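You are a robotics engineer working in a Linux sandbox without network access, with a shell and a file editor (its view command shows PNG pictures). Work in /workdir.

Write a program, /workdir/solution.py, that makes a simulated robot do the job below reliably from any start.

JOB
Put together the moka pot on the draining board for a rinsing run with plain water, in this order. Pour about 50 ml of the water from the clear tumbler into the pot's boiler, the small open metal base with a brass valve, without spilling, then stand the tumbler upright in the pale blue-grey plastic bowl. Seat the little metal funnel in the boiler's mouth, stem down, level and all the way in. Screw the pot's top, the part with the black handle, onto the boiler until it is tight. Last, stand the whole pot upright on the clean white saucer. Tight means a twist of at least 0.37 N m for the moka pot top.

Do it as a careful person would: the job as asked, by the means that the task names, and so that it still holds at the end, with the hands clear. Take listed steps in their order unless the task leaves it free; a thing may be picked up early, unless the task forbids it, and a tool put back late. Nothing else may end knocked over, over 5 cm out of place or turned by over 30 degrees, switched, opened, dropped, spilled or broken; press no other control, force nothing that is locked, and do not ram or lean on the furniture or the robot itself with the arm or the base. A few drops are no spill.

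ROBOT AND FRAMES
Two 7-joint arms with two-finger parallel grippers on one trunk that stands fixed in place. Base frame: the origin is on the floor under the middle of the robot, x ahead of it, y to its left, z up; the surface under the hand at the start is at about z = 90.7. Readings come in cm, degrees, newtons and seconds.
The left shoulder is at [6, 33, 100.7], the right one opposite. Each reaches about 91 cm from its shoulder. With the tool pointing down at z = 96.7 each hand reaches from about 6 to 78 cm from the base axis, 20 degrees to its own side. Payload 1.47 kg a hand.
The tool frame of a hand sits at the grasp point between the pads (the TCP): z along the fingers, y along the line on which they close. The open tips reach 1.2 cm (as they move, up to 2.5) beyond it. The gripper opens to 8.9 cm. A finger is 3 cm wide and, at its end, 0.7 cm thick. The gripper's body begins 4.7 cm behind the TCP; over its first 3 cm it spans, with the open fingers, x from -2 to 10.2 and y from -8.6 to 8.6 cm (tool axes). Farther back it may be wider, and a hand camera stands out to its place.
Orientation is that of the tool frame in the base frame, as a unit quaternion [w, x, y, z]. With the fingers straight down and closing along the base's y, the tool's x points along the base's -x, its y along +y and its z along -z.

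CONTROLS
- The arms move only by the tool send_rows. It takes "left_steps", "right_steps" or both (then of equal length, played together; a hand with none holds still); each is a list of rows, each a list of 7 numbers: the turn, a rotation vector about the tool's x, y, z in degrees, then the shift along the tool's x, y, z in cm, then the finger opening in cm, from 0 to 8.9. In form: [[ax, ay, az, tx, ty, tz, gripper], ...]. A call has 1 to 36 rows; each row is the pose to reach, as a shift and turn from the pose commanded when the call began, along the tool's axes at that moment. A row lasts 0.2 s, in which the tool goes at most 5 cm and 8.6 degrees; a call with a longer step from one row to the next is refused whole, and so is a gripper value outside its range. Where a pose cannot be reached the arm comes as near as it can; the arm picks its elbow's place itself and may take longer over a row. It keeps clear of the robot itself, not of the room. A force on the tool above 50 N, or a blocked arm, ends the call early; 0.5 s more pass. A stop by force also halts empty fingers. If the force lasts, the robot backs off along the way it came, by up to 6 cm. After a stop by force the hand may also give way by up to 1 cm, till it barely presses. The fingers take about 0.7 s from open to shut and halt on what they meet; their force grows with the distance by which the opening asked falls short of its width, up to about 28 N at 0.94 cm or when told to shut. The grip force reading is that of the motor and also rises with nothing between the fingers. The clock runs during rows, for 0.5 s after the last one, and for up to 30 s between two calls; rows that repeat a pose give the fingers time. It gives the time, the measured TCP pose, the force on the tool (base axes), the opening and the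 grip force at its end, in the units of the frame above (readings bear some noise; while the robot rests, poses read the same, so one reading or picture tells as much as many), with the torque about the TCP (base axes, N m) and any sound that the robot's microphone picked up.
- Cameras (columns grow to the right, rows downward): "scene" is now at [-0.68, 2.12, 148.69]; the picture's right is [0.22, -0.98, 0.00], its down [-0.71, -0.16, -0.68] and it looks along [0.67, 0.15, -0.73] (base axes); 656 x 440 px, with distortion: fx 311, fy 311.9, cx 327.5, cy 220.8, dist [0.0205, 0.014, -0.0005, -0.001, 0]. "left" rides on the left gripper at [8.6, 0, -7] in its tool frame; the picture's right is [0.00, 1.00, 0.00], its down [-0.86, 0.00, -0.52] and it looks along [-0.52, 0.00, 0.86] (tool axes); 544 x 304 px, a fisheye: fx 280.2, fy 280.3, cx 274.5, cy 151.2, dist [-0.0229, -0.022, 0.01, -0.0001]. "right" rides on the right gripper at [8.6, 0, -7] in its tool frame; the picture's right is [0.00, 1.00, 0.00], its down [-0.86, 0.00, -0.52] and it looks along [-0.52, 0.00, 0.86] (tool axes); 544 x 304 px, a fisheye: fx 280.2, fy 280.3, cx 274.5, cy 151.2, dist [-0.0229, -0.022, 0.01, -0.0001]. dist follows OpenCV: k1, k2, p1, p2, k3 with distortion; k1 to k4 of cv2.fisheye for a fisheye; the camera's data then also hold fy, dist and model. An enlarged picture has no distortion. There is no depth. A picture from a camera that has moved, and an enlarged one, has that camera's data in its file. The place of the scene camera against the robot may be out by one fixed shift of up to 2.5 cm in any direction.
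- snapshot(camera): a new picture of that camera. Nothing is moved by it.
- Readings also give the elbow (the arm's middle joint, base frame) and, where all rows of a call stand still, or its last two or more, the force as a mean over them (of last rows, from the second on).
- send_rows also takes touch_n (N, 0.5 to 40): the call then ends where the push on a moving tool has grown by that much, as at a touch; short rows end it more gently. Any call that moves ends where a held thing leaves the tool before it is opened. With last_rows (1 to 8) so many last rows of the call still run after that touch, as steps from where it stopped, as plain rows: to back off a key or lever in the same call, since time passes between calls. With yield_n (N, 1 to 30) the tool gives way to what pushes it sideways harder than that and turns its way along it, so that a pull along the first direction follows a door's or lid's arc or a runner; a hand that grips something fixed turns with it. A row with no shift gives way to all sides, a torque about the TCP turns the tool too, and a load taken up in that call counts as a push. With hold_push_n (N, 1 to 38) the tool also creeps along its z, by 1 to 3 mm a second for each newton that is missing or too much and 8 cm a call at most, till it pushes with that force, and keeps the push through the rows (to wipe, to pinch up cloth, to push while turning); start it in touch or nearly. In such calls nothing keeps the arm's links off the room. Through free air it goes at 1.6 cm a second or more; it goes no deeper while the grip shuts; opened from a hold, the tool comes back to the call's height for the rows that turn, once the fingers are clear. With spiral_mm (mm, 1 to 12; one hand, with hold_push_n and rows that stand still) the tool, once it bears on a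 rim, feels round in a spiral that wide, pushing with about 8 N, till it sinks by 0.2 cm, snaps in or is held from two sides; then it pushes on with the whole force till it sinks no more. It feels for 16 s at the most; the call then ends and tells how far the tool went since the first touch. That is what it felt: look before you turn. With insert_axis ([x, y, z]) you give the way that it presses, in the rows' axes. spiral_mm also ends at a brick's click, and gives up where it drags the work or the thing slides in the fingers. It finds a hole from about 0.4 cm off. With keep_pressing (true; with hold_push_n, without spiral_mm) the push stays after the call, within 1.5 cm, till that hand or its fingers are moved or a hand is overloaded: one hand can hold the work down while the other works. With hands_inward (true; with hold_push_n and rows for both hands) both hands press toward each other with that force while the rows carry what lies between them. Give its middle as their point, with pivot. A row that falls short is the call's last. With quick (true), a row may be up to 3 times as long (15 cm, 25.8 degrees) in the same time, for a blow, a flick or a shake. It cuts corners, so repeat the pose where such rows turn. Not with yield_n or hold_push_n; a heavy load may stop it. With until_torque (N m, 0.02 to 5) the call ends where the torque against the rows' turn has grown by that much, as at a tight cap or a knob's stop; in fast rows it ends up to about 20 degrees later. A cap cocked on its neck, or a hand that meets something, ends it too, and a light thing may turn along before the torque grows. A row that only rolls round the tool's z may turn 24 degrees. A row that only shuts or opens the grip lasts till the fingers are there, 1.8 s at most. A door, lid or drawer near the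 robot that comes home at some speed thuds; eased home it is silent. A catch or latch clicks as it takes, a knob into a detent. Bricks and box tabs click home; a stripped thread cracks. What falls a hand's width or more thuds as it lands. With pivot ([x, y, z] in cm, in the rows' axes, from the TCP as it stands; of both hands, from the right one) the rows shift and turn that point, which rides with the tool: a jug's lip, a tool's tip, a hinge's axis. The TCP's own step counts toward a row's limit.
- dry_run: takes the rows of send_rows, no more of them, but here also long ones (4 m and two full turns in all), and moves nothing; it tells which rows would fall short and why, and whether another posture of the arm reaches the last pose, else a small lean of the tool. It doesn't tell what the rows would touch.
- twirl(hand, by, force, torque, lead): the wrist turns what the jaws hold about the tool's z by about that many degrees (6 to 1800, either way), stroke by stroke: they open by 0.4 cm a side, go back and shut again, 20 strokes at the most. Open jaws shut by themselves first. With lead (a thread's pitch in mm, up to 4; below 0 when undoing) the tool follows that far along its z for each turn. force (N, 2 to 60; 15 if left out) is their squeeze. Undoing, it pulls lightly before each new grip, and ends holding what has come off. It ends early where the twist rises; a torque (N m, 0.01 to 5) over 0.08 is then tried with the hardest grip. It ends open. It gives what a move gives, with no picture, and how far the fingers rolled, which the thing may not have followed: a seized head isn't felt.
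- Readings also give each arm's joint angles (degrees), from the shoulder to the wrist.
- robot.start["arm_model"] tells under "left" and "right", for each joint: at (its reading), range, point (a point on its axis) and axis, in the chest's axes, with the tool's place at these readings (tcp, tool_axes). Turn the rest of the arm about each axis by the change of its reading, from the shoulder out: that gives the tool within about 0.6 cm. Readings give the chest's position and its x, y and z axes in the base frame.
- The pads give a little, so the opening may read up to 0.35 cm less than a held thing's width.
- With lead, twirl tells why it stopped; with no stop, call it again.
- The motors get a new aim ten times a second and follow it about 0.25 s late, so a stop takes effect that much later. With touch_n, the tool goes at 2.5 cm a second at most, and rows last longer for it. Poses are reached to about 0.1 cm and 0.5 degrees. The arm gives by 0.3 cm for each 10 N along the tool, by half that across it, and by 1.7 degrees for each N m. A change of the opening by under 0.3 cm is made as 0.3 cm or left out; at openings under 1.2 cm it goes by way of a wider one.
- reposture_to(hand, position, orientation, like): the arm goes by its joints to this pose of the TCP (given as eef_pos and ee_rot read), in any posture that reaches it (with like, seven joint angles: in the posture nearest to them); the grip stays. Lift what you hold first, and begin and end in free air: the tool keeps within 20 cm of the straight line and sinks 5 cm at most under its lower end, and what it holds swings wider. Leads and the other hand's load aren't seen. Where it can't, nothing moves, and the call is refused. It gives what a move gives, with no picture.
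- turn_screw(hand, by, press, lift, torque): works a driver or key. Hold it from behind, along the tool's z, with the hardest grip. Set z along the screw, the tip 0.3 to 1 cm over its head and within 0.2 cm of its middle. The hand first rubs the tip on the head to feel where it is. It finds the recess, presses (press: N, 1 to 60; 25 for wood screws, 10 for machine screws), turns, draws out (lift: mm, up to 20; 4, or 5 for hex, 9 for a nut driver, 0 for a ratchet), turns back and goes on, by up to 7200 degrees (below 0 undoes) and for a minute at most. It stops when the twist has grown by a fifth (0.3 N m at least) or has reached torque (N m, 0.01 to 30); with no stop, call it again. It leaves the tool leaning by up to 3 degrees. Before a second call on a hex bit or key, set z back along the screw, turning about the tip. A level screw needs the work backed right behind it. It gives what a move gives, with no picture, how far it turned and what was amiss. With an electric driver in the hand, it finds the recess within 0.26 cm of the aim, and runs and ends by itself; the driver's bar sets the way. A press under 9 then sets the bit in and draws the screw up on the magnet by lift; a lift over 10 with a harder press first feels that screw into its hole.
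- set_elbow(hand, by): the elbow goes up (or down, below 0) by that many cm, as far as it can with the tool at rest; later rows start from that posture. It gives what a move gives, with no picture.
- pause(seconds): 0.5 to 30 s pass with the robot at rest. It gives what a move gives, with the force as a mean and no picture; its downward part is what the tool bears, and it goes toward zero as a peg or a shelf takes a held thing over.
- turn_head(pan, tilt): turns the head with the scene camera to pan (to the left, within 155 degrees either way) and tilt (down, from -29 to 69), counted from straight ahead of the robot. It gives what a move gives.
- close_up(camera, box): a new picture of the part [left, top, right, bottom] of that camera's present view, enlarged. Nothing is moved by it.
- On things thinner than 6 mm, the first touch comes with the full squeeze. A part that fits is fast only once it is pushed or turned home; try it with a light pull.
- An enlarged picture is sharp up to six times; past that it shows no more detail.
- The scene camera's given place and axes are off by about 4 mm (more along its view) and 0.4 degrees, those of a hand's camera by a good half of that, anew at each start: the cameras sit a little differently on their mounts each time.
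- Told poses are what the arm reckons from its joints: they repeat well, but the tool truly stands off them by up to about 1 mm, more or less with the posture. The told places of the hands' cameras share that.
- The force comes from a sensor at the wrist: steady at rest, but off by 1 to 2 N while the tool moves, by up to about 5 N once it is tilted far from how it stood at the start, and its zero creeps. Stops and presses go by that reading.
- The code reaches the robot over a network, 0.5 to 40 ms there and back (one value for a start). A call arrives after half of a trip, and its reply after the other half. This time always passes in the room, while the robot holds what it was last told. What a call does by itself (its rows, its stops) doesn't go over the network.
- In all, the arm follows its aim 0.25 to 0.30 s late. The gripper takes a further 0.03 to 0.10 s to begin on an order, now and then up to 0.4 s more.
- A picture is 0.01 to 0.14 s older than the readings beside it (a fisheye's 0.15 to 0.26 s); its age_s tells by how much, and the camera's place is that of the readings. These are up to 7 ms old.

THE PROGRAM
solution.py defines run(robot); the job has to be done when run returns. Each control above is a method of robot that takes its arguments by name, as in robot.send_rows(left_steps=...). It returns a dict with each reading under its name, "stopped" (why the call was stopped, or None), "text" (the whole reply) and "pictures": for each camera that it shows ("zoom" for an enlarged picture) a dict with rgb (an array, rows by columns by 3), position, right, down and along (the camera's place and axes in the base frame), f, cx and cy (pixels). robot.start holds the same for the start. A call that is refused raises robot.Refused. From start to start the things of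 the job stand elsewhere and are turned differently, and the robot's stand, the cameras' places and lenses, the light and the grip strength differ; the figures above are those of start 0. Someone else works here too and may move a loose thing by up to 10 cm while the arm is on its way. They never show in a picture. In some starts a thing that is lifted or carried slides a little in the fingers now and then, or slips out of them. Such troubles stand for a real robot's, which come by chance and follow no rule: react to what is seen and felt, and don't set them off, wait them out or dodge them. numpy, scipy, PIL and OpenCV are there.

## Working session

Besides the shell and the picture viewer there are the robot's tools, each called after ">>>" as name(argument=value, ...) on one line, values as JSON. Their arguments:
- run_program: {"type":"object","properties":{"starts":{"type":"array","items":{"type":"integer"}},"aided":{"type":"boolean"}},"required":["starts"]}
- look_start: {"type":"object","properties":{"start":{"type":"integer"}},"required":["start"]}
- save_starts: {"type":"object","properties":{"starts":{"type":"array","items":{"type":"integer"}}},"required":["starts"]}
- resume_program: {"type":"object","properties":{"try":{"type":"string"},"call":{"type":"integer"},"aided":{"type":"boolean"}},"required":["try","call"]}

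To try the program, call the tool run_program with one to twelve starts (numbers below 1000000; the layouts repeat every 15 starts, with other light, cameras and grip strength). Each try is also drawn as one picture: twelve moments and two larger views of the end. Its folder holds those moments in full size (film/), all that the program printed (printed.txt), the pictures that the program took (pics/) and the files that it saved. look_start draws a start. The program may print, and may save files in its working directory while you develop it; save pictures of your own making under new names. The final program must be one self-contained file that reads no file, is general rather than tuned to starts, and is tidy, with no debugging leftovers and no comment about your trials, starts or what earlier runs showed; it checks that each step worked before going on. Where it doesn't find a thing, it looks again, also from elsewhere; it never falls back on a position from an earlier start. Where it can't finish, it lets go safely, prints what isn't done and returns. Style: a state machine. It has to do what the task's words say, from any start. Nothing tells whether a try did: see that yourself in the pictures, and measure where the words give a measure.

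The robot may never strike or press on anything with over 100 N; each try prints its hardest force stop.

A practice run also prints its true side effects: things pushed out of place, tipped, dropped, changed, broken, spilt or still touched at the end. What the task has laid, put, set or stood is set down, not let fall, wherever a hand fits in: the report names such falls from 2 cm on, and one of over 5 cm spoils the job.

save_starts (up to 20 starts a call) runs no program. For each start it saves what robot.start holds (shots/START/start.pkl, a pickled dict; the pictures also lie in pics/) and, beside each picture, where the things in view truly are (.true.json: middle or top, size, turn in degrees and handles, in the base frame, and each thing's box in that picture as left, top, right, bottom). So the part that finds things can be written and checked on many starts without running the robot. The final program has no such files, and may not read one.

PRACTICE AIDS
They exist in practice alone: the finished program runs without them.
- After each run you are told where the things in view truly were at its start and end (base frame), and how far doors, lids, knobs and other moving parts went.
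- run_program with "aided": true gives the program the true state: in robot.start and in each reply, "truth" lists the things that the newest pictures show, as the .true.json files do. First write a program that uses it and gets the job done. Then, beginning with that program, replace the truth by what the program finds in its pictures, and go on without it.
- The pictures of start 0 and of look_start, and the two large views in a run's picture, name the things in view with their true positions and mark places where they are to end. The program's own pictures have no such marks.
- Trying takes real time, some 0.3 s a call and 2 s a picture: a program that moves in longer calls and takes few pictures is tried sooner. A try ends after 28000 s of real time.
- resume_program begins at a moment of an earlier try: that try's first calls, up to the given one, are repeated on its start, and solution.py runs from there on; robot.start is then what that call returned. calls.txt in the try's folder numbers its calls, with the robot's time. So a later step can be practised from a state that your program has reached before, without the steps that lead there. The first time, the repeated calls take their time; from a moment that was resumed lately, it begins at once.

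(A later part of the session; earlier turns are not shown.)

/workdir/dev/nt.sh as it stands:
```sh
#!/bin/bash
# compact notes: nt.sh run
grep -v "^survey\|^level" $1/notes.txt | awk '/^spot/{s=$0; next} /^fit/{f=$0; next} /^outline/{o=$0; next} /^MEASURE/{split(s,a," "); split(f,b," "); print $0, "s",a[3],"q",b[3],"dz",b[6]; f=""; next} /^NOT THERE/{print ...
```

>>> run_program(starts=[60,61,62,63,64,65,66,67,68,69,70,71], aided=true)

```text
start 60: the program ran to its end; ended at 506 s after 378 calls; force stops 0; side effects: none; picture: runs/026_start60/film.png
truly, at the start (base frame, cm): tumbler middle [54.1, 30.7, 95.0], turned -146.0 degrees; moka pot boiler middle [42.8, 10.3, 93.3], turned 144.0 degrees; moka pot funnel middle [65.7, -11.3, 93.2], turned -2.0 degrees; moka boiler top [42.8, 10.2, 90.9], turned 144.0 degrees; saucer middle [45.9, -13.5, 91.7], turned -151.0 degrees; moka pot lid middle [61.0, 3.1, 98.3], turned to -0.0 degrees (shut 0.0, open 110.0); moka pot top middle [61.0, 1.8, 94.0], turned -90.0 degrees
truly, at the end (base frame, cm): tumbler middle [70.4, 24.6, 95.4], turned 155.0 degrees; moka pot boiler middle [45.8, -13.5, 94.1], turned -175.0 degrees; suds bowl top [70.3, 24.6, 90.8], turned 112.0 degrees; moka boiler top [45.8, -13.5, 91.7], turned -175.0 degrees; saucer middle [45.9, -13.5, 91.7], turned -151.0 degrees; eleventh curtain ring middle [28.2, 48.5, 83.7], slid to -0.0 (shut 0.0, open 47.1); twelfth curtain ring middle [28.2, 43.9, 83.7], slid to 0.0 (shut 0.0, open 50.9); tenth curtain ring middle [28.2, 56.7, 83.8], slid to -0.0 (shut 0.0, open 39.7); ninth curtain ring middle [28.2, 62.4, 83.8], slid to 0.0 (shut 0.0, open 34.8); mug middle [61.5, -61.5, 96.7], turned -55.0 degrees; eighth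 curtain ring middle [28.2, 68.4, 83.9], slid to -0.0 (shut 0.0, open 29.5); worn scouring pad middle [62.2, -48.5, 92.6]; moka pot lid middle [45.8, -13.5, 103.5], turned to -0.0 degrees (shut 0.0, open 110.0); seventh curtain ring middle [28.2, 73.6, 83.9], slid to -0.0 (shut 0.0, open 25.2)
truly, parts that move: moka pot lid turns from 0 (shut) to 110 (open) degrees: -0 at the start, -0 to -0 on the way, -0 at the end; eleventh curtain ring slides from 0 (shut) to 471 (open) mm: -0 at the start, -0 to -0 on the way, -0 at the end; twelfth curtain ring slides from 0 (shut) to 509 (open) mm: 0 at the start, 0 to 0 on the way, 0 at the end; tenth curtain ring slides from 0 (shut) to 397 (open) mm: -0 at the start, -0 to -0 on the way, -0 at the end; thirteenth curtain ring slides from 0 (shut) to 552 (open) mm: -0 at the start, -0 to -0 on the way, -0 at the end; ninth curtain ring slides from 0 (shut) to 348 (open) mm: 0 at the start, 0 to 0 on the way, 0 at the end; eighth curtain ring slides from 0 (shut) to 295 (open) mm: -0 at the start, -0 to -0 on the way, -0 at the end; seventh curtain ring slides from 0 (shut) to 252 (open) mm: -0 at the start, -0 to -0 on the way, -0 at the end

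start 61: the program ran to its end; ended at 501 s after 385 calls; force stops 0; side effects: none; picture: runs/026_start61/film.png
truly, at the start (base frame, cm): tumbler middle [44.0, 34.6, 95.0], turned 100.0 degrees; moka pot boiler middle [42.3, 15.6, 93.3], turned 28.0 degrees; moka pot funnel middle [40.0, 0.5, 93.1], turned -167.0 degrees; moka boiler top [42.3, 15.7, 90.9], turned 28.0 degrees; saucer middle [54.6, -17.0, 91.7], turned -155.0 degrees; moka pot lid middle [56.0, 6.6, 98.2], turned to -0.0 degrees (shut 0.0, open 110.0); moka pot top middle [56.0, 5.3, 94.0], turned -90.0 degrees; thirteenth curtain ring middle [23.2, 38.8, 83.7], slid to -0.0 (shut 0.0, open 55.2); mesh basket middle [75.0, -7.4, 98.3], turned -90.0 degrees
truly, at the end (base frame, cm): tumbler middle [67.6, 39.1, 95.3], turned 149.0 degrees; moka pot boiler middle [54.6, -17.0, 94.1], turned 146.0 degrees; moka boiler top [54.6, -17.1, 91.7], turned 146.0 degrees; saucer middle [54.6, -17.0, 91.7], turned -155.0 degrees; mug middle [56.5, -61.5, 96.7], turned -55.0 degrees; eleventh curtain ring middle [23.2, 48.5, 83.7], slid to -0.0 (shut 0.0, open 47.1); twelfth curtain ring middle [23.2, 43.9, 83.7], slid to 0.0 (shut 0.0, open 50.9); tenth curtain ring middle [23.2, 56.7, 83.8], slid to -0.0 (shut 0.0, open 39.7); worn scouring pad middle [57.2, -48.5, 92.6]; thirteenth curtain ring middle [23.2, 38.8, 83.7], slid to -0.0 (shut 0.0, open 55.2); ninth curtain ring middle [23.2, 62.4, 83.8], slid to 0.0 (shut 0.0, open 34.8); eighth curtain ring middle [23.2, 68.4, 83.9], slid to -0.0 (shut 0.0, open 29.5)
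truly, parts that move: moka pot lid turns from 0 (shut) to 110 (open) degrees: -0 at the start, -0 to -0 on the way, -0 at the end; thirteenth curtain ring slides from 0 (shut) to 552 (open) mm: -0 at the start, -0 to -0 on the way, -0 at the end; eleventh curtain ring slides from 0 (shut) to 471 (open) mm: -0 at the start, -0 to -0 on the way, -0 at the end; twelfth curtain ring slides from 0 (shut) to 509 (open) mm: 0 at the start, 0 to 0 on the way, 0 at the end; tenth curtain ring slides from 0 (shut) to 397 (open) mm: -0 at the start, -0 to -0 on the way, -0 at the end; ninth curtain ring slides from 0 (shut) to 348 (open) mm: 0 at the start, 0 to 0 on the way, 0 at the end; eighth curtain ring slides from 0 (shut) to 295 (open) mm: -0 at the start, -0 to -0 on the way, -0 at the end; dishwasher start key slides from 0 (shut) to 2 (open) mm: -0 at the start, -0 to -0 on the way, -0 at the end

start 62: the program ran to its end; ended at 547 s after 470 calls; force stops 0; side effects: none; picture: runs/026_start62/film.png
truly, at the start (base frame, cm): tumbler middle [47.8, 34.3, 94.9], turned -32.0 degrees; moka pot boiler middle [54.0, 17.6, 93.2], turned 14.0 degrees; moka pot funnel middle [39.3, 20.2, 93.0], turned 127.0 degrees; moka boiler top [54.0, 17.7, 90.9], turned 14.0 degrees; saucer middle [49.0, -21.3, 91.7], turned 85.0 degrees; moka pot lid middle [56.0, 1.2, 98.2], turned to -0.0 degrees (shut 0.0, open 110.0); moka pot top middle [56.0, -0.1, 94.0], turned -90.0 degrees; ninth curtain ring middle [23.2, 57.4, 83.8], slid to 0.0 (shut 0.0, open 34.8); eighth curtain ring middle [23.2, 63.4, 83.9], slid to -0.0 (shut 0.0, open 29.5); tenth curtain ring middle [23.2, 51.7, 83.8], slid to -0.0 (shut 0.0, open 39.7); seventh curtain ring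 middle [23.2, 68.6, 83.9], slid to -0.0 (shut 0.0, open 25.2); eleventh curtain ring middle [23.2, 43.5, 83.7], slid to -0.0 (shut 0.0, open 47.1); sixth curtain ring middle [23.2, 74.7, 83.9], slid to 0.0 (shut 0.0, open 19.9)
truly, at the end (base frame, cm): tumbler middle [69.5, 32.8, 95.4], turned -4.0 degrees; moka pot boiler middle [40.7, 6.2, 93.3], turned 26.0 degrees; moka pot funnel middle [40.6, 6.3, 93.7], turned 108.0 degrees; moka boiler top [40.6, 6.3, 90.9], turned 26.0 degrees; saucer middle [49.0, -21.3, 91.7], turned 85.0 degrees; tenth curtain ring middle [23.2, 51.7, 83.8], slid to -0.0 (shut 0.0, open 39.7); eleventh curtain ring middle [23.2, 43.5, 83.7], slid to -0.0 (shut 0.0, open 47.1); ninth curtain ring middle [23.2, 57.4, 83.8], slid to 0.0 (shut 0.0, open 34.8); mug middle [56.5, -66.5, 96.7], turned -55.0 degrees; worn scouring pad middle [57.2, -53.5, 92.6]; twelfth curtain ring middle [23.2, 38.9, 83.7], slid to 0.0 (shut 0.0, open 50.9); eighth curtain ring middle [23.2, 63.4, 83.9], slid to -0.0 (shut 0.0, open 29.5); thirteenth curtain ring middle [23.2, 33.8, 83.7], slid to -0.0 (shut 0.0, open 55.2); seventh curtain ring middle [23.2, 68.6, 83.9], slid to -0.0 (shut 0.0, open 25.2)
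truly, parts that move: moka pot lid turns from 0 (shut) to 110 (open) degrees: -0 at the start, -0 to -0 on the way, -0 at the end; ninth curtain ring slides from 0 (shut) to 348 (open) mm: 0 at the start, 0 to 0 on the way, 0 at the end; eighth curtain ring slides from 0 (shut) to 295 (open) mm: -0 at the start, -0 to -0 on the way, -0 at the end; tenth curtain ring slides from 0 (shut) to 397 (open) mm: -0 at the start, -0 to -0 on the way, -0 at the end; seventh curtain ring slides from 0 (shut) to 252 (open) mm: -0 at the start, -0 to -0 on the way, -0 at the end; eleventh curtain ring slides from 0 (shut) to 471 (open) mm: -0 at the start, -0 to -0 on the way, -0 at the end; sixth curtain ring slides from 0 (shut) to 199 (open) mm: 0 at the start, 0 to 0 on the way, 0 at the end; twelfth curtain ring slides from 0 (shut) to 509 (open) mm: 0 at the start, 0 to 0 on the way, 0 at the end
Stopped because the fingers met 0.0 cm, not the funnel. Not done: seating the funnel; screwing the top on; tightening the top; standing the pot on the saucer.

start 63: the program ran to its end; ended at 499 s after 364 calls; force stops 0; side effects: none; picture: runs/026_start63/film.png
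truly, at the start (base frame, cm): tumbler middle [46.5, 27.2, 95.0], turned 168.0 degrees; moka pot boiler middle [42.3, 5.7, 93.3], turned 52.0 degrees; moka pot funnel middle [36.6, 18.7, 93.0], turned -149.0 degrees; moka boiler top [42.3, 5.7, 90.9], turned 52.0 degrees; saucer middle [44.6, -20.9, 91.7], turned -177.0 degrees; moka pot lid middle [56.0, 1.0, 98.2], turned to -0.0 degrees (shut 0.0, open 110.0); moka pot top middle [56.0, -0.3, 94.0], turned -90.0 degrees; thirteenth curtain ring middle [23.2, 33.8, 83.7], slid to -0.0 (shut 0.0, open 55.2); twelfth curtain ring middle [23.2, 38.9, 83.7], slid to 0.0 (shut 0.0, open 50.9); eleventh curtain ring middle [23.2, 43.5, 83.7], slid to -0.0 (shut 0.0, open 47.1)
truly, at the end (base frame, cm): tumbler middle [68.3, 26.1, 95.4], turned 120.0 degrees; moka pot boiler middle [44.7, -20.9, 94.1], turned 144.0 degrees; suds bowl top [68.1, 26.2, 90.8], turned 24.0 degrees; moka boiler top [44.7, -20.9, 91.7], turned 144.0 degrees; saucer middle [44.6, -20.9, 91.7], turned -177.0 degrees; moka pot lid middle [44.7, -20.8, 103.6], turned to -0.0 degrees (shut 0.0, open 110.0); moka pot top middle [45.5, -21.8, 99.3], turned -49.0 degrees; mug middle [56.5, -66.5, 96.7], turned -55.0 degrees; worn scouring pad middle [57.2, -53.5, 92.6]; thirteenth curtain ring middle [23.2, 33.8, 83.7], slid to -0.0 (shut 0.0, open 55.2)
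truly, parts that move: moka pot lid turns from 0 (shut) to 110 (open) degrees: -0 at the start, -0 to -0 on the way, -0 at the end; thirteenth curtain ring slides from 0 (shut) to 552 (open) mm: -0 at the start, -0 to -0 on the way, -0 at the end; twelfth curtain ring slides from 0 (shut) to 509 (open) mm: 0 at the start, 0 to 0 on the way, 0 at the end; eleventh curtain ring slides from 0 (shut) to 471 (open) mm: -0 at the start, -0 to -0 on the way, -0 at the end; tenth curtain ring slides from 0 (shut) to 397 (open) mm: -0 at the start, -0 to -0 on the way, -0 at the end; ninth curtain ring slides from 0 (shut) to 348 (open) mm: 0 at the start, 0 to 0 on the way, 0 at the end; eighth curtain ring slides from 0 (shut) to 295 (open) mm: -0 at the start, -0 to -0 on the way, -0 at the end; seventh curtain ring slides from 0 (shut) to 252 (open) mm: -0 at the start, -0 to -0 on the way, -0 at the end

start 64: the program ran to its end; ended at 473 s after 355 calls; force stops 0; side effects: none; picture: runs/026_start64/film.png
truly, at the start (base frame, cm): tumbler middle [61.0, 25.6, 95.0], turned 152.0 degrees; moka pot boiler middle [38.5, 7.7, 93.2], turned -93.0 degrees; suds bowl top [55.8, 9.9, 90.9], turned 84.0 degrees; moka pot funnel middle [36.6, -16.1, 93.2], turned 158.0 degrees; moka boiler top [38.6, 7.7, 90.9], turned -93.0 degrees; saucer middle [57.8, -29.6, 91.7], turned -25.0 degrees; small plastic bowl middle [55.8, 9.9, 94.3], turned 84.0 degrees; moka pot lid middle [56.0, -5.5, 98.2], turned to -0.0 degrees (shut 0.0, open 110.0); moka pot top middle [56.0, -6.8, 94.0], turned -90.0 degrees; thirteenth curtain ring middle [23.2, 28.8, 83.7], slid to -0.0 (shut 0.0, open 55.2); twelfth curtain ring middle [23.2, 33.9, 83.7], slid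 to 0.0 (shut 0.0, open 50.9)
truly, at the end (base frame, cm): tumbler middle [55.9, 9.9, 95.5], turned 124.0 degrees; moka pot boiler middle [57.8, -29.7, 94.1], turned 26.0 degrees; moka boiler top [57.8, -29.6, 91.8], turned 26.0 degrees; saucer middle [57.8, -29.6, 91.7], turned -25.0 degrees; ninth curtain ring middle [23.2, 52.4, 83.8], slid to 0.0 (shut 0.0, open 34.8); tenth curtain ring middle [23.2, 46.7, 83.8], slid to -0.0 (shut 0.0, open 39.7); moka pot lid middle [57.8, -29.6, 103.6], turned to -0.0 degrees (shut 0.0, open 110.0); eighth curtain ring middle [23.2, 58.4, 83.9], slid to -0.0 (shut 0.0, open 29.5); eleventh curtain ring middle [23.2, 38.5, 83.7], slid to -0.0 (shut 0.0, open 47.1); seventh curtain ring middle [23.2, 63.6, 83.9], slid to -0.0 (shut 0.0, open 25.2); worn scouring pad middle [57.2, -58.5, 92.6]; moka pot top middle [58.9, -30.0, 99.4], turned -18.0 degrees; mug middle [56.5, -71.5, 96.7], turned -55.0 degrees; twelfth curtain ring middle [23.2, 33.9, 83.7], slid to 0.0 (shut 0.0, open 50.9); thirteenth curtain ring middle [23.2, 28.8, 83.7], slid to -0.0 (shut 0.0, open 55.2)
truly, parts that move: moka pot lid turns from 0 (shut) to 110 (open) degrees: -0 at the start, -0 to -0 on the way, -0 at the end; thirteenth curtain ring slides from 0 (shut) to 552 (open) mm: -0 at the start, -0 to -0 on the way, -0 at the end; twelfth curtain ring slides from 0 (shut) to 509 (open) mm: 0 at the start, 0 to 0 on the way, 0 at the end; ninth curtain ring slides from 0 (shut) to 348 (open) mm: 0 at the start, 0 to 0 on the way, 0 at the end; tenth curtain ring slides from 0 (shut) to 397 (open) mm: -0 at the start, -0 to -0 on the way, -0 at the end; eighth curtain ring slides from 0 (shut) to 295 (open) mm: -0 at the start, -0 to -0 on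 the way, -0 at the end; eleventh curtain ring slides from 0 (shut) to 471 (open) mm: -0 at the start, -0 to -0 on the way, -0 at the end; seventh curtain ring slides from 0 (shut) to 252 (open) mm: -0 at the start, -0 to -0 on the way, -0 at the end

start 65: the program ran to its end; ended at 618 s after 472 calls; force stops 0; side effects: none; picture: runs/026_start65/film.png
truly, at the start (base frame, cm): tumbler middle [56.9, 40.2, 94.9], turned -109.0 degrees; moka pot boiler middle [42.5, 10.5, 93.3], turned -14.0 degrees; moka pot funnel middle [43.1, 0.9, 93.1], turned 27.0 degrees; moka boiler top [42.5, 10.6, 90.9], turned -14.0 degrees; saucer middle [57.8, -20.0, 91.7], turned -139.0 degrees; moka pot lid middle [58.2, -1.9, 98.3], turned to -0.0 degrees (shut 0.0, open 110.0); moka pot top middle [58.2, -3.2, 94.1], turned -90.0 degrees
truly, at the end (base frame, cm): tumbler middle [68.8, 21.4, 95.5], turned -78.0 degrees; moka pot boiler middle [57.8, -20.0, 94.1], turned 113.0 degrees; suds bowl top [68.7, 21.4, 90.9], turned 12.0 degrees; moka boiler top [57.8, -20.0, 91.8], turned 113.0 degrees; saucer middle [57.8, -20.0, 91.7], turned -139.0 degrees; eleventh curtain ring middle [28.2, 48.5, 83.7], slid to -0.0 (shut 0.0, open 47.1); twelfth curtain ring middle [28.2, 43.9, 83.7], slid to 0.0 (shut 0.0, open 50.9); tenth curtain ring middle [28.2, 56.7, 83.8], slid to -0.0 (shut 0.0, open 39.7); thirteenth curtain ring middle [28.2, 38.8, 83.7], slid to -0.0 (shut 0.0, open 55.2); ninth curtain ring middle [28.2, 62.4, 83.8], slid to 0.0 (shut 0.0, open 34.8); mug middle [61.5, -61.5, 96.7], turned -55.0 degrees; eighth curtain ring middle [28.2, 68.4, 83.9], slid to -0.0 (shut 0.0, open 29.5); worn scouring pad middle [62.2, -48.5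, 92.6]; seventh curtain ring middle [28.2, 73.6, 83.9], slid to -0.0 (shut 0.0, open 25.2); moka pot lid middle [57.8, -20.0, 103.6], turned to -0.0 degrees (shut 0.0, open 110.0)
truly, parts that move: moka pot lid turns from 0 (shut) to 110 (open) degrees: -0 at the start, -0 to -0 on the way, -0 at the end; eleventh curtain ring slides from 0 (shut) to 471 (open) mm: -0 at the start, -0 to -0 on the way, -0 at the end; twelfth curtain ring slides from 0 (shut) to 509 (open) mm: 0 at the start, 0 to 0 on the way, 0 at the end; tenth curtain ring slides from 0 (shut) to 397 (open) mm: -0 at the start, -0 to -0 on the way, -0 at the end; thirteenth curtain ring slides from 0 (shut) to 552 (open) mm: -0 at the start, -0 to -0 on the way, -0 at the end; ninth curtain ring slides from 0 (shut) to 348 (open) mm: 0 at the start, 0 to 0 on the way, 0 at the end; eighth curtain ring slides from 0 (shut) to 295 (open) mm: -0 at the start, -0 to -0 on the way, -0 at the end; seventh curtain ring slides from 0 (shut) to 252 (open) mm: -0 at the start, -0 to -0 on the way, -0 at the end

start 66: the program ran to its end; ended at 524 s after 397 calls; force stops 0; side effects: none; picture: runs/026_start66/film.png
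truly, at the start (base frame, cm): tumbler middle [42.4, 22.0, 95.0], turned 158.0 degrees; moka pot boiler middle [51.1, 7.9, 93.2], turned 149.0 degrees; moka pot funnel middle [45.9, -4.1, 93.1], turned 173.0 degrees; moka boiler top [51.1, 7.9, 90.9], turned 149.0 degrees; saucer middle [45.6, -22.8, 91.7], turned -63.0 degrees; moka pot lid middle [61.0, -8.4, 98.3], turned to -0.0 degrees (shut 0.0, open 110.0); moka pot top middle [61.0, -9.7, 94.1], turned -90.0 degrees; small plastic bowl middle [67.3, 8.3, 94.3], turned 150.0 degrees
truly, at the end (base frame, cm): tumbler middle [67.5, 8.3, 95.5], turned 177.0 degrees; moka pot boiler middle [45.6, -22.7, 94.1], turned -102.0 degrees; moka boiler top [45.6, -22.7, 91.7], turned -102.0 degrees; saucer middle [45.6, -22.8, 91.7], turned -63.0 degrees; moka pot lid middle [45.6, -22.7, 103.5], turned to -0.0 degrees (shut 0.0, open 110.0); ninth curtain ring middle [28.2, 52.4, 83.8], slid to 0.0 (shut 0.0, open 34.8); tenth curtain ring middle [28.2, 46.7, 83.8], slid to -0.0 (shut 0.0, open 39.7); moka pot top middle [46.6, -23.4, 99.3], turned -37.0 degrees; eighth curtain ring middle [28.2, 58.4, 83.9], slid to -0.0 (shut 0.0, open 29.5); eleventh curtain ring middle [28.2, 38.5, 83.7], slid to -0.0 (shut 0.0, open 47.1); seventh curtain ring middle [28.2, 63.6, 83.9], slid to -0.0 (shut 0.0, open 25.2); twelfth curtain ring middle [28.2, 33.9, 83.7], slid to 0.0 (shut 0.0, open 50.9); thirteenth curtain ring middle [28.2, 28.8, 83.7], slid to -0.0 (shut 0.0, open 55.2); worn scouring pad middle [62.2, -58.5, 92.6]
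truly, parts that move: moka pot lid turns from 0 (shut) to 110 (open) degrees: -0 at the start, -0 to -0 on the way, -0 at the end; ninth curtain ring slides from 0 (shut) to 348 (open) mm: 0 at the start, 0 to 0 on the way, 0 at the end; tenth curtain ring slides from 0 (shut) to 397 (open) mm: -0 at the start, -0 to -0 on the way, -0 at the end; eighth curtain ring slides from 0 (shut) to 295 (open) mm: -0 at the start, -0 to -0 on the way, -0 at the end; eleventh curtain ring slides from 0 (shut) to 471 (open) mm: -0 at the start, -0 to -0 on the way, -0 at the end; seventh curtain ring slides from 0 (shut) to 252 (open) mm: -0 at the start, -0 to -0 on the way, -0 at the end; twelfth curtain ring slides from 0 (shut) to 509 (open) mm: 0 at the start, 0 to 0 on the way, 0 at the end; sixth curtain ring slides from 0 (shut) to 199 (open) mm: 0 at the start, 0 to 0 on the way, 0 at the end

start 67: the program ran to its end; ended at 477 s after 363 calls; force stops 0; side effects: none; picture: runs/026_start67/film.png
truly, at the start (base frame, cm): tumbler middle [40.8, 30.0, 95.0], turned -163.0 degrees; moka pot boiler middle [39.3, 17.8, 93.2], turned 41.0 degrees; moka pot funnel middle [50.0, 11.6, 93.0], turned 103.0 degrees; moka boiler top [39.3, 17.8, 90.9], turned 41.0 degrees; saucer middle [46.1, -21.0, 91.7], turned 15.0 degrees; moka pot lid middle [56.0, 1.9, 98.2], turned to -0.0 degrees (shut 0.0, open 110.0); thirteenth curtain ring middle [23.1, 33.8, 83.7], slid to -0.0 (shut 0.0, open 55.2); twelfth curtain ring middle [23.1, 38.9, 83.7], slid to 0.0 (shut 0.0, open 50.9); moka pot top middle [56.0, 0.6, 94.0], turned -90.0 degrees; eleventh curtain ring middle [23.1, 43.5, 83.7], slid to -0.0 (shut 0.0, open 47.1)
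truly, at the end (base frame, cm): tumbler middle [65.0, 29.1, 95.4], turned -169.0 degrees; moka pot boiler middle [46.1, -21.0, 94.1], turned 139.0 degrees; suds bowl top [64.7, 29.1, 90.8], turned 6.0 degrees; moka boiler top [46.0, -21.0, 91.7], turned 139.0 degrees; saucer middle [46.1, -21.0, 91.7], turned 15.0 degrees; moka pot lid middle [46.0, -21.0, 103.6], turned to -0.0 degrees (shut 0.0, open 110.0); tenth curtain ring middle [23.1, 51.7, 83.8], slid to -0.0 (shut 0.0, open 39.7); eleventh curtain ring middle [23.1, 43.5, 83.7], slid to -0.0 (shut 0.0, open 47.1); ninth curtain ring middle [23.1, 57.4, 83.8], slid to 0.0 (shut 0.0, open 34.8); mug middle [56.5, -66.5, 96.7], turned -55.0 degrees; moka pot top middle [47.0, -21.7, 99.3], turned -35.0 degrees; worn scouring pad middle [57.2, -53.5, 92.6]; twelfth curtain ring middle [23.1, 38.9, 83.7], slid to 0.0 (shut 0.0, open 50.9); eighth curtain ring middle [23.1, 63.5, 83.9], slid to -0.0 (shut 0.0, open 29.5); thirteenth curtain ring middle [23.1, 33.8, 83.7], slid to -0.0 (shut 0.0, open 55.2); seventh curtain ring middle [23.1, 68.6, 83.9], slid to -0.0 (shut 0.0, open 25.2)
truly, parts that move: moka pot lid turns from 0 (shut) to 110 (open) degrees: -0 at the start, -0 to -0 on the way, -0 at the end; thirteenth curtain ring slides from 0 (shut) to 552 (open) mm: -0 at the start, -0 to -0 on the way, -0 at the end; twelfth curtain ring slides from 0 (shut) to 509 (open) mm: 0 at the start, 0 to 0 on the way, 0 at the end; eleventh curtain ring slides from 0 (shut) to 471 (open) mm: -0 at the start, -0 to -0 on the way, -0 at the end; tenth curtain ring slides from 0 (shut) to 397 (open) mm: -0 at the start, -0 to -0 on the way, -0 at the end; ninth curtain ring slides from 0 (shut) to 348 (open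) mm: 0 at the start, 0 to 0 on the way, 0 at the end; eighth curtain ring slides from 0 (shut) to 295 (open) mm: -0 at the start, -0 to -0 on the way, -0 at the end; seventh curtain ring slides from 0 (shut) to 252 (open) mm: -0 at the start, -0 to -0 on the way, -0 at the end

start 68: the program ran to its end; ended at 547 s after 413 calls; force stops 0; side effects: none; picture: runs/026_start68/film.png
truly, at the start (base frame, cm): tumbler middle [56.6, 11.4, 95.1], turned 128.0 degrees; moka pot boiler middle [41.1, 8.7, 93.3], turned 76.0 degrees; suds bowl top [61.1, 27.5, 90.8], turned -102.0 degrees; moka pot funnel middle [44.9, 21.5, 93.0], turned -57.0 degrees; moka boiler top [41.0, 8.7, 90.9], turned 76.0 degrees; saucer middle [42.2, -7.2, 91.6], turned 80.0 degrees; moka pot lid middle [56.0, -2.3, 98.3], turned to -0.0 degrees (shut 0.0, open 110.0); moka pot top middle [56.0, -3.6, 94.1], turned -90.0 degrees; small plastic bowl middle [61.1, 27.5, 94.2], turned -102.0 degrees; thirteenth curtain ring middle [23.2, 33.8, 83.7], slid to -0.0 (shut 0.0, open 55.2); twelfth curtain ring middle [23.2, 38.9, 83.7], slid to 0.0 (shut 0.0, open 50.9); eleventh curtain ring middle [23.2, 43.5, 83.7], slid to -0.0 (shut 0.0, open 47.1)
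truly, at the end (base frame, cm): tumbler middle [61.3, 27.5, 95.4], turned 132.0 degrees; moka pot boiler middle [42.4, -7.2, 94.0], turned 154.0 degrees; moka boiler top [42.3, -7.2, 91.6], turned 154.0 degrees; saucer middle [42.2, -7.2, 91.6], turned 80.0 degrees; tenth curtain ring middle [23.2, 51.7, 83.8], slid to -0.0 (shut 0.0, open 39.7); eleventh curtain ring middle [23.2, 43.5, 83.7], slid to -0.0 (shut 0.0, open 47.1); ninth curtain ring middle [23.2, 57.4, 83.8], slid to 0.0 (shut 0.0, open 34.8); mug middle [56.5, -66.5, 96.7], turned -55.0 degrees; worn scouring pad middle [57.2, -53.5, 92.6]; twelfth curtain ring middle [23.2, 38.9, 83.7], slid to 0.0 (shut 0.0, open 50.9); eighth curtain ring middle [23.2, 63.4, 83.9], slid to -0.0 (shut 0.0, open 29.5); thirteenth curtain ring middle [23.2, 33.8, 83.7], slid to -0.0 (shut 0.0, open 55.2); seventh curtain ring middle [23.2, 68.6, 83.9], slid to -0.0 (shut 0.0, open 25.2)
truly, parts that move: moka pot lid turns from 0 (shut) to 110 (open) degrees: -0 at the start, -0 to -0 on the way, -0 at the end; thirteenth curtain ring slides from 0 (shut) to 552 (open) mm: -0 at the start, -0 to -0 on the way, -0 at the end; twelfth curtain ring slides from 0 (shut) to 509 (open) mm: 0 at the start, 0 to 0 on the way, 0 at the end; eleventh curtain ring slides from 0 (shut) to 471 (open) mm: -0 at the start, -0 to -0 on the way, -0 at the end; tenth curtain ring slides from 0 (shut) to 397 (open) mm: -0 at the start, -0 to -0 on the way, -0 at the end; ninth curtain ring slides from 0 (shut) to 348 (open) mm: 0 at the start, 0 to 0 on the way, 0 at the end; eighth curtain ring slides from 0 (shut) to 295 (open) mm: -0 at the start, -0 to -0 on the way, -0 at the end; seventh curtain ring slides from 0 (shut) to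 252 (open) mm: -0 at the start, -0 to -0 on the way, -0 at the end

start 69: the program ran to its end; ended at 276 s after 233 calls; force stops 0; side effects: something was spilt; picture: runs/026_start69/film.png
truly, at the start (base frame, cm): tumbler middle [47.4, 27.7, 95.0], turned 103.0 degrees; moka pot boiler middle [60.9, 13.2, 93.2], turned 54.0 degrees; moka pot funnel middle [49.3, 9.6, 93.0], turned 178.0 degrees; moka boiler top [60.9, 13.2, 90.9], turned 54.0 degrees; saucer middle [68.0, -22.3, 91.7], turned -95.0 degrees; moka pot lid middle [66.0, 0.0, 98.2], turned to -0.0 degrees (shut 0.0, open 110.0); moka pot top middle [66.0, -1.2, 94.0], turned -90.0 degrees; thirteenth curtain ring middle [33.2, 33.8, 83.7], slid to -0.0 (shut 0.0, open 55.2); twelfth curtain ring middle [33.2, 38.9, 83.7], slid to 0.0 (shut 0.0, open 50.9); eleventh curtain ring middle [33.2, 43.5, 83.7], slid to -0.0 (shut 0.0, open 47.1)
truly, at the end (base frame, cm): tumbler middle [47.4, 27.3, 95.0], turned -168.0 degrees; moka pot boiler middle [53.7, -0.8, 93.3], turned 42.0 degrees; moka pot funnel middle [49.3, 9.6, 93.0], turned 178.0 degrees; moka boiler top [53.7, -0.7, 91.0], turned 42.0 degrees; saucer middle [68.0, -22.3, 91.7], turned -95.0 degrees; eleventh curtain ring middle [33.2, 43.5, 83.7], slid to -0.0 (shut 0.0, open 47.1); twelfth curtain ring middle [33.2, 38.9, 83.7], slid to 0.0 (shut 0.0, open 50.9); tenth curtain ring middle [33.2, 51.7, 83.8], slid to -0.0 (shut 0.0, open 39.7); thirteenth curtain ring middle [33.2, 33.8, 83.7], slid to -0.0 (shut 0.0, open 55.2); ninth curtain ring middle [33.2, 57.4, 83.8], slid to 0.0 (shut 0.0, open 34.8); eighth curtain ring middle [33.2, 63.4, 83.9], slid to -0.0 (shut 0.0, open 29.5); seventh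 curtain ring middle [33.2, 68.6, 83.9], slid to -0.0 (shut 0.0, open 25.2)
truly, parts that move: moka pot lid turns from 0 (shut) to 110 (open) degrees: -0 at the start, -0 to -0 on the way, -0 at the end; thirteenth curtain ring slides from 0 (shut) to 552 (open) mm: -0 at the start, -0 to -0 on the way, -0 at the end; twelfth curtain ring slides from 0 (shut) to 509 (open) mm: 0 at the start, 0 to 0 on the way, 0 at the end; eleventh curtain ring slides from 0 (shut) to 471 (open) mm: -0 at the start, -0 to -0 on the way, -0 at the end; tenth curtain ring slides from 0 (shut) to 397 (open) mm: -0 at the start, -0 to -0 on the way, -0 at the end; ninth curtain ring slides from 0 (shut) to 348 (open) mm: 0 at the start, 0 to 0 on the way, 0 at the end; eighth curtain ring slides from 0 (shut) to 295 (open) mm: -0 at the start, -0 to -0 on the way, -0 at the end; seventh curtain ring slides from 0 (shut) to 252 (open) mm: -0 at the start, -0 to -0 on the way, -0 at the end
Stopped because the left hand did not get where it was going (out of reach). Not done: pouring 50 ml of water into the boiler; standing the tumbler in the bowl; seating the funnel; screwing the top on; tightening the top; standing the pot on the saucer.

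start 70: the program ran to its end; ended at 444 s after 342 calls; force stops 0; side effects: none; picture: runs/026_start70/film.png
truly, at the start (base frame, cm): tumbler middle [48.5, 17.0, 95.0], turned 75.0 degrees; moka pot boiler middle [38.5, 5.3, 93.3], turned 48.0 degrees; moka pot funnel middle [39.4, -14.8, 93.2], turned -138.0 degrees; moka boiler top [38.5, 5.3, 90.9], turned 48.0 degrees; saucer middle [48.8, -28.6, 91.7], turned 165.0 degrees; moka pot lid middle [50.7, -11.9, 98.3], turned to -0.0 degrees (shut 0.0, open 110.0); moka pot top middle [50.7, -13.2, 94.1], turned -90.0 degrees; thirteenth curtain ring middle [23.2, 28.8, 83.7], slid to -0.0 (shut 0.0, open 55.2)
truly, at the end (base frame, cm): tumbler middle [68.2, 9.2, 95.5], turned 51.0 degrees; moka pot boiler middle [46.3, -3.1, 93.3], turned 122.0 degrees; suds bowl top [68.1, 9.3, 90.9], turned 164.0 degrees; moka pot funnel middle [46.2, -3.1, 93.7], turned -56.0 degrees; moka boiler top [46.2, -3.1, 91.0], turned 122.0 degrees; saucer middle [48.8, -28.6, 91.7], turned 165.0 degrees; moka pot lid middle [46.2, -3.0, 102.8], turned to -0.0 degrees (shut 0.0, open 110.0); moka pot top middle [47.0, -4.0, 98.6], turned -51.0 degrees; small plastic bowl middle [68.1, 9.3, 94.3], turned 164.0 degrees; mesh basket middle [70.2, -25.9, 98.7], turned -90.0 degrees; tenth curtain ring middle [23.2, 46.7, 83.8], slid to -0.0 (shut 0.0, open 39.7); eleventh curtain ring middle [23.2, 38.5, 83.7], slid to -0.0 (shut 0.0, open 47.1); ninth curtain ring middle [23.2, 52.4, 83.8], slid to 0.0 (shut 0.0, open 34.8); twelfth curtain ring middle [23.2, 33.9, 83.7], slid to 0.0 (shut 0.0, open 50.9); eighth curtain ring middle [23.2, 58.4, 83.9], slid to -0.0 (shut 0.0, open 29.5); seventh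 curtain ring middle [23.2, 63.6, 83.9], slid to -0.0 (shut 0.0, open 25.2)
truly, parts that move: moka pot lid turns from 0 (shut) to 110 (open) degrees: -0 at the start, -0 to -0 on the way, -0 at the end; thirteenth curtain ring slides from 0 (shut) to 552 (open) mm: -0 at the start, -0 to -0 on the way, -0 at the end; ninth curtain ring slides from 0 (shut) to 348 (open) mm: 0 at the start, 0 to 0 on the way, 0 at the end; tenth curtain ring slides from 0 (shut) to 397 (open) mm: -0 at the start, -0 to -0 on the way, -0 at the end; eighth curtain ring slides from 0 (shut) to 295 (open) mm: -0 at the start, -0 to -0 on the way, -0 at the end; eleventh curtain ring slides from 0 (shut) to 471 (open) mm: -0 at the start, -0 to -0 on the way, -0 at the end; seventh curtain ring slides from 0 (shut) to 252 (open) mm: -0 at the start, -0 to -0 on the way, -0 at the end; twelfth curtain ring slides from 0 (shut) to 509 (open) mm: 0 at the start, 0 to 0 on the way, 0 at the end
Stopped because the left hand did not get where it was going (out of reach). Not done: tightening the top; standing the pot on the saucer.

start 71: the program ran to its end; ended at 522 s after 384 calls; force stops 0; side effects: none; picture: runs/026_start71/film.png
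truly, at the start (base frame, cm): tumbler middle [50.5, 38.6, 94.9], turned -95.0 degrees; moka pot boiler middle [47.7, 12.9, 93.3], turned 5.0 degrees; moka pot funnel middle [42.0, 0.2, 93.1], turned -73.0 degrees; moka boiler top [47.7, 12.9, 90.9], turned 5.0 degrees; saucer middle [59.8, -17.7, 91.7], turned -110.0 degrees; moka pot lid middle [61.0, 4.7, 98.2], turned to -0.0 degrees (shut 0.0, open 110.0); moka pot top middle [61.0, 3.4, 94.0], turned -90.0 degrees; thirteenth curtain ring middle [28.2, 38.8, 83.7], slid to -0.0 (shut 0.0, open 55.2); twelfth curtain ring middle [28.2, 43.9, 83.7], slid to 0.0 (shut 0.0, open 50.9)
truly, at the end (base frame, cm): tumbler middle [72.1, 20.9, 95.5], turned -149.0 degrees; moka pot boiler middle [60.0, -17.6, 94.1], turned 71.0 degrees; suds bowl top [72.0, 21.1, 90.9], turned 44.0 degrees; moka boiler top [59.9, -17.6, 91.7], turned 71.0 degrees; saucer middle [59.8, -17.7, 91.7], turned -110.0 degrees; eleventh curtain ring middle [28.2, 48.5, 83.7], slid to -0.0 (shut 0.0, open 47.1); twelfth curtain ring middle [28.2, 43.9, 83.7], slid to 0.0 (shut 0.0, open 50.9); thirteenth curtain ring middle [28.2, 38.8, 83.7], slid to -0.0 (shut 0.0, open 55.2); mug middle [61.5, -61.5, 96.7], turned -55.0 degrees; worn scouring pad middle [62.2, -48.5, 92.6]
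truly, parts that move: moka pot lid turns from 0 (shut) to 110 (open) degrees: -0 at the start, -0 to -0 on the way, -0 at the end; thirteenth curtain ring slides from 0 (shut) to 552 (open) mm: -0 at the start, -0 to -0 on the way, -0 at the end; twelfth curtain ring slides from 0 (shut) to 509 (open) mm: 0 at the start, 0 to 0 on the way, 0 at the end; eleventh curtain ring slides from 0 (shut) to 471 (open) mm: -0 at the start, -0 to -0 on the way, -0 at the end; tenth curtain ring slides from 0 (shut) to 397 (open) mm: -0 at the start, -0 to -0 on the way, -0 at the end; ninth curtain ring slides from 0 (shut) to 348 (open) mm: 0 at the start, 0 to 0 on the way, 0 at the end; eighth curtain ring slides from 0 (shut) to 295 (open) mm: -0 at the start, -0 to -0 on the way, -0 at the end; seventh curtain ring slides from 0 (shut) to 252 (open) mm: -0 at the start, -0 to -0 on the way, -0 at the end
```

```bash
cd /workdir; for s in 60 61 62 63 64 65 66 67 68 69 70 71; do echo "--- $s"; grep -h "TROUBLE\|POUR\|TWIST\|SHIFT\|MOVED\|   !\|^flange" runs/026_start$s/notes.txt | cut -c1-150; done
```

```text
--- 60
POUR -70 full 83.9 first 50.8 last 74.0 poured 46.2 lag 0.0 None
   ! 181.20 send_rows stopped in row 5 (left hand): the held thing left the tool; the commanded pose is now the measured one
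TROUBLE the tumbler slipped out of the fingers
flange 0.03
TWIST 6.76 7:0.38 10:0.47 13:0.50 16:0.56
--- 61
POUR -70 full 106.3 first 46.3 last 68.0 poured 7.2 lag 5.0 None
POUR -60 full 106.3 first 47.8 last 71.0 poured 51.4 lag 4.7 None
flange 0.07
SHIFT top right 12.00 [71.46 -9.66 90.64] [50.17 0.20 90.57]
   MOVED top [71.46 -9.66 90.64] [56.00 6.60 90.53] hand right [69.00 -7.12 110.84] t 294.90
   MOVED top [71.46 -9.66 90.64] [56.00 6.60 90.53] hand right [69.00 -7.12 110.84] t 294.90
TROUBLE the top is not where it was
SHIFT top right 12.00 [71.46 -9.66 90.64] [50.17 0.20 90.57]
   MOVED top [71.46 -9.66 90.64] [56.00 6.60 90.53] hand right [69.00 -7.18 110.89] t 301.60
   MOVED top [71.46 -9.66 90.64] [56.00 6.60 90.53] hand right [69.00 -7.18 110.89] t 301.60
TROUBLE the top is not where it was
TWIST 6.80 7:0.30 11:0.36 14:0.52 17:0.59
--- 62
SHIFT boiler left 0.00 [53.96 17.36 90.44] [41.98 5.30 90.53]
POUR -80 full 109.6 first 45.7 last 67.2 poured 35.7 lag 3.4 None
POUR -70 full 109.6 first 52.9 last 68.6 poured 51.3 lag 3.1 None
flange 1.26
TROUBLE the funnel does not lie flush on the boiler
TROUBLE the funnel has been moved
TROUBLE the funnel has been moved
TROUBLE the funnel has been moved
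TROUBLE the fingers met 0.7 cm, not the funnel
   MOVED funnel [42.48 5.62 92.39] [40.60 6.30 91.13] hand right [40.01 3.11 105.02] t 527.40
   MOVED funnel [42.48 5.62 92.39] [40.60 6.30 91.13] hand right [40.01 3.11 105.02] t 527.40
TROUBLE the fingers met 0.0 cm, not the funnel
--- 63
POUR -110 full 101.0 first 47.4 last 69.3 poured 21.8 lag 0.2 None
POUR -20 full 101.0 first 51.8 last 67.5 poured 40.8 lag 2.4 None
POUR -70 full 101.0 first 56.1 last 69.7 poured 49.6 lag 2.5 None
flange -0.02
TWIST 6.83 7:0.29 11:0.42 13:0.52 16:0.59
--- 64
POUR -80 full 108.4 first 45.9 last 67.5 poured 35.1 lag 5.4 None
POUR -80 full 108.4 first 53.1 last 70.9 poured 51.3 lag 5.1 None
flange -0.04
TWIST 6.79 7:0.34 10:0.40 12:0.45 16:0.54
--- 65
POUR -70 full 90.1 first 49.5 last 72.2 poured 44.0 lag 3.6 None
POUR -70 full 90.1 first 59.7 last 73.8 poured 47.9 lag 4.2 None
TROUBLE the funnel does not go into the boiler's mouth
flange 0.03
TWIST 6.83 7:0.39 10:0.46 13:0.52
--- 66
POUR -60 full 110.4 first 45.6 last 67.0 poured 11.8 lag 2.8 None
POUR -60 full 110.4 first 47.7 last 67.8 poured 48.3 lag 0.7 None
flange -0.05
TWIST 6.72 7:0.38 10:0.44 13:0.51 16:0.54
--- 67
POUR -70 full 83.6 first 50.8 last 74.1 poured 48.7 lag 0.0 None
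   ! 171.50 send_rows stopped in row 4 (left hand): the held thing left the tool; the commanded pose is now the measured one
TROUBLE the tumbler slipped out of the fingers
flange -0.01
TWIST 6.80 7:0.39 10:0.47 13:0.51 16:0.56
--- 68
POUR 0 full 104.9 first 46.6 last 68.3 poured 40.4 lag 1.6 None
POUR 0 full 104.9 first 55.0 last 68.0 poured 45.3 lag 0.0 None
   ! 202.20 send_rows stopped in row 5 (left hand): the held thing left the tool; the commanded pose is now the measured one
TROUBLE the tumbler slipped out of the fingers
flange -0.11
TWIST 6.84 7:0.39 9:0.43 12:0.51 15:0.57
--- 69
SHIFT boiler left 0.00 [61.24 13.44 90.47] [53.52 -0.68 90.58]
POUR -10 full 106.2 first 46.4 last 68.0 poured 5.5 lag 8.0 None
POUR -10 full 106.2 first 47.4 last 74.0 poured 7.9 lag 14.0 None
POUR -10 full 106.2 first 47.9 last 80.0 poured 8.4 lag 20.0 None
POUR -20 full 106.2 first 48.0 last 86.0 poured 9.0 lag 26.0 None
TROUBLE the left hand did not get where it was going (out of reach)
TROUBLE the left hand did not get where it was going (out of reach)
TROUBLE the left hand did not get where it was going (out of reach)
TROUBLE the left hand did not get where it was going (out of reach)
TROUBLE the left hand did not get where it was going (out of reach)
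TROUBLE the left hand did not get where it was going (out of reach)
--- 70
POUR -80 full 84.5 first 50.7 last 73.8 poured 49.5 lag 2.1 None
   ! 144.80 send_rows stopped in row 8 (left hand): the arm was blocked (forearm on something outside); the commanded pose is now the measured one
TROUBLE the tumbler did not come to rest where it should
   ! 159.60 send_rows stopped in row 17 (left hand): the arm was blocked (forearm on something outside); the commanded pose is now the measured one
flange -0.03
   ! 393.10 send_rows stopped in row 15 (left hand): the arm was blocked (forearm on something outside); the commanded pose is now the measured one
TROUBLE the left hand did not get where it was going (stopped in row 15 (left hand): the arm was blocked (forearm on something outside); the commanded
   ! 409.60 send_rows stopped in row 16 (left hand): the arm was blocked (forearm on something outside); the commanded pose is now the measured one
TROUBLE the left hand did not get where it was going (stopped in row 16 (left hand): the arm was blocked (forearm on something outside); the commanded
TROUBLE the left hand did not get where it was going (out of reach)
TROUBLE the left hand did not get where it was going (out of reach)
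TROUBLE the left hand did not get where it was going (out of reach)
TROUBLE the left hand did not get where it was going (out of reach)
--- 71
POUR -60 full 75.3 first 52.6 last 76.7 poured 42.6 lag 4.3 None
POUR -60 full 75.3 first 63.4 last 79.0 poured 52.1 lag 3.6 None
flange 0.08
TWIST 6.80 7:0.25 12:0.43 14:0.49 17:0.56
```

```bash
cd /workdir; for s in 61 69 66; do echo "--- $s"; bash dev/nt.sh runs/026_start$s 130 | awk '/== pour/{p=1} /== stow|TROUBLE/{p=0} p' | grep -v "^==" | head -22; done; for s in 60 67 68; do echo "--- $s"; bash dev/nt.sh runs/026_start$s 130 | grep -B6 -A1 "left the tool"; done
```

```text
--- 61
held tumbler q [0.47 0.47] low [-0.08 -0.01 -0.10] turn [-0.06 0.70 0.11]
held tumbler q [0.46 0.45] low [0.03 -0.09 -0.02] turn [0.58 0.35 -1.07]
HAND ready tumbler [0.10 0.05 -0.07] tilt 46 exp 46 w 7.64 t 104.20 call 75
HAND poured tumbler [0.28 0.04 0.31] tilt 37 exp 47 w 7.60 t 113.10 call 79
held tumbler q [0.42 0.42] low [-0.11 0.16 0.13] turn [-0.85 -6.26 1.58]
POUR -70 full 106.3 first 46.3 last 68.0 poured 7.2 lag 5.0 None
held tumbler q [0.42 0.42] low [-0.00 0.00 0.00] turn [-0.04 -0.09 0.07]
held tumbler q [0.43 0.43] low [-0.03 -0.02 -0.04] turn [0.05 0.42 -0.09]
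HAND ready tumbler [0.13 0.10 -0.01] tilt 45 exp 48 w 7.60 t 134.70 call 97
HAND poured tumbler [0.22 0.10 0.01] tilt 45 exp 48 w 7.60 t 143.60 call 101
held tumbler q [0.41 0.42] low [0.03 0.02 0.07] turn [-0.04 0.02 0.06]
POUR -60 full 106.3 first 47.8 last 71.0 poured 51.4 lag 4.7 None
held tumbler q [0.41 0.42] low [0.00 0.01 -0.00] turn [-0.12 0.09 0.17]
--- 69
held tumbler q [0.46 0.49] low [0.03 -0.02 -0.11] turn [-0.23 -0.70 0.44]
held tumbler q [0.44 0.45] low [0.00 0.01 -0.07] turn [-0.12 0.94 0.21]
HAND ready tumbler [0.11 -0.02 -0.12] tilt 46 exp 46 w 7.68 t 142.30 call 109
HAND poured tumbler [0.03 -0.00 -0.15] tilt 58 exp 59 w 7.68 t 147.00 call 113
held tumbler q [0.46 0.47] low [-0.03 -0.01 0.07] turn [-0.06 -0.07 0.11]
POUR -10 full 106.2 first 46.4 last 68.0 poured 5.5 lag 8.0 None
held tumbler q [0.47 0.46] low [0.00 0.00 0.00] turn [-0.08 0.07 0.14]
held tumbler q [0.46 0.46] low [0.05 0.04 -0.08] turn [-0.11 0.45 0.20]
HAND ready tumbler [0.04 0.01 -0.11] tilt 46 exp 47 w 7.68 t 166.80 call 129
HAND poured tumbler [0.12 0.02 -0.12] tilt 58 exp 60 w 7.68 t 170.80 call 133
held tumbler q [0.47 0.47] low [-0.02 -0.02 0.08] turn [-0.05 -0.45 0.10]
POUR -10 full 106.2 first 47.4 last 74.0 poured 7.9 lag 14.0 None
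held tumbler q [0.47 0.47] low [0.00 0.00 -0.00] turn [-0.06 -0.42 0.12]
held tumbler q [0.46 0.46] low [-0.00 -0.00 -0.05] turn [-0.10 0.15 0.19]
HAND ready tumbler [0.06 -0.01 -0.10] tilt 46 exp 48 w 7.68 t 192.20 call 151
HAND poured tumbler [0.09 0.05 -0.06] tilt 57 exp 59 w 7.68 t 195.80 call 155
held tumbler q [0.46 0.46] low [-0.01 0.00 0.00] turn [-0.11 -0.69 0.20]
POUR -10 full 106.2 first 47.9 last 80.0 poured 8.4 lag 20.0 None
held tumbler q [0.46 0.46] low [0.00 0.00 0.00] turn [-0.09 -0.66 0.18]
held tumbler q [0.42 0.44] low [0.02 -0.01 0.01] turn [-0.08 0.03 0.15]
HAND ready tumbler [0.11 -0.05 0.01] tilt 46 exp 48 w 7.68 t 220.10 call 176
HAND poured tumbler [0.14 0.05 -0.02] tilt 57 exp 60 w 7.68 t 223.50 call 180
--- 66
held tumbler q [0.41 0.41] low [-0.07 0.08 -0.13] turn [-0.07 0.58 0.13]
held tumbler q [0.42 0.42] low [0.08 0.00 0.02] turn [-0.05 1.03 0.10]
HAND ready tumbler [-0.06 0.11 -0.14] tilt 45 exp 46 w 7.63 t 110.50 call 80
HAND poured tumbler [0.13 -0.02 0.14] tilt 37 exp 46 w 7.59 t 119.50 call 84
held tumbler q [0.32 0.33] low [-0.40 -0.03 0.41] turn [0.09 -13.07 -0.18]
held tumbler q [0.31 0.37] low [0.14 -0.02 -0.22] turn [0.31 5.67 -0.31]
POUR -60 full 110.4 first 45.6 last 67.0 poured 11.8 lag 2.8 None
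held tumbler q [0.34 0.33] low [0.02 0.01 -0.02] turn [-0.07 0.69 0.10]
held tumbler q [0.37 0.38] low [0.14 -0.02 0.03] turn [0.14 1.64 -0.16]
HAND ready tumbler [-0.07 0.05 -0.17] tilt 47 exp 48 w 7.59 t 146.70 call 108
HAND poured tumbler [-0.07 0.03 -0.18] tilt 46 exp 48 w 7.59 t 155.80 call 112
held tumbler q [0.38 0.40] low [-0.22 0.01 0.12] turn [0.73 -9.92 -1.19]
held tumbler q [0.38 0.38] low [0.20 0.04 -0.19] turn [-0.41 7.40 0.76]
POUR -60 full 110.4 first 47.7 last 67.8 poured 48.3 lag 0.7 None
held tumbler q [0.42 0.40] low [0.03 0.00 -0.14] turn [-0.30 1.80 0.44]
--- 60
held tumbler q [0.46 0.46] low [0.03 -0.01 -0.05] turn [0.17 -0.01 -0.26]
HAND hover tumbler [0.12 -0.12 -0.37] tilt 2 exp 0 w 7.64 t 151.70 call 108
lower tumbler -0.17
MEASURE bowl left [0.00 -0.05 -0.11]  s 0.80 q 0.65 dz -0.38]
MEASURE tumbler left [0.03 0.01 -0.06]  s 0.95 q 0.95 dz -0.18]
HAND lifted tumbler [-0.01 0.02 -0.06] tilt 0 exp 0 w 7.92 t 179.70 call 131
   ! 181.20 send_rows stopped in row 5 (left hand): the held thing left the tool; the commanded pose is now the measured one
TROUBLE the tumbler slipped out of the fingers
--- 67
held tumbler q [0.41 0.41] low [-0.04 -0.01 -0.01] turn [0.07 -0.17 -0.11]
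HAND hover tumbler [0.11 0.10 -0.16] tilt 2 exp 0 w 7.52 t 139.60 call 101
lower tumbler -0.06
MEASURE bowl left [-0.02 0.09 -0.15]  s 0.76 q 0.58 dz -0.10]
MEASURE tumbler left [0.02 0.03 -0.03]  s 0.96 q 0.70 dz -0.05]
HAND lifted tumbler [-0.03 0.01 0.00] tilt 0 exp 0 w 7.90 t 170.00 call 126
   ! 171.50 send_rows stopped in row 4 (left hand): the held thing left the tool; the commanded pose is now the measured one
TROUBLE the tumbler slipped out of the fingers
--- 68
held tumbler q [0.44 0.44] low [0.00 0.02 -0.02] turn [-0.07 0.06 0.11]
HAND hover tumbler [0.03 -0.10 -0.10] tilt 2 exp 0 w 7.65 t 175.00 call 121
lower tumbler 0.03
MEASURE bowl left [0.04 -0.11 -0.14]  s 0.80 q 0.62 dz -0.16]
MEASURE tumbler left [0.06 -0.08 -0.02]  s 0.93 q 0.85 dz -0.11]
HAND lifted tumbler [-0.07 -0.08 -0.06] tilt 0 exp 0 w 7.84 t 200.70 call 143
   ! 202.20 send_rows stopped in row 5 (left hand): the held thing left the tool; the commanded pose is now the measured one
TROUBLE the tumbler slipped out of the fingers
```

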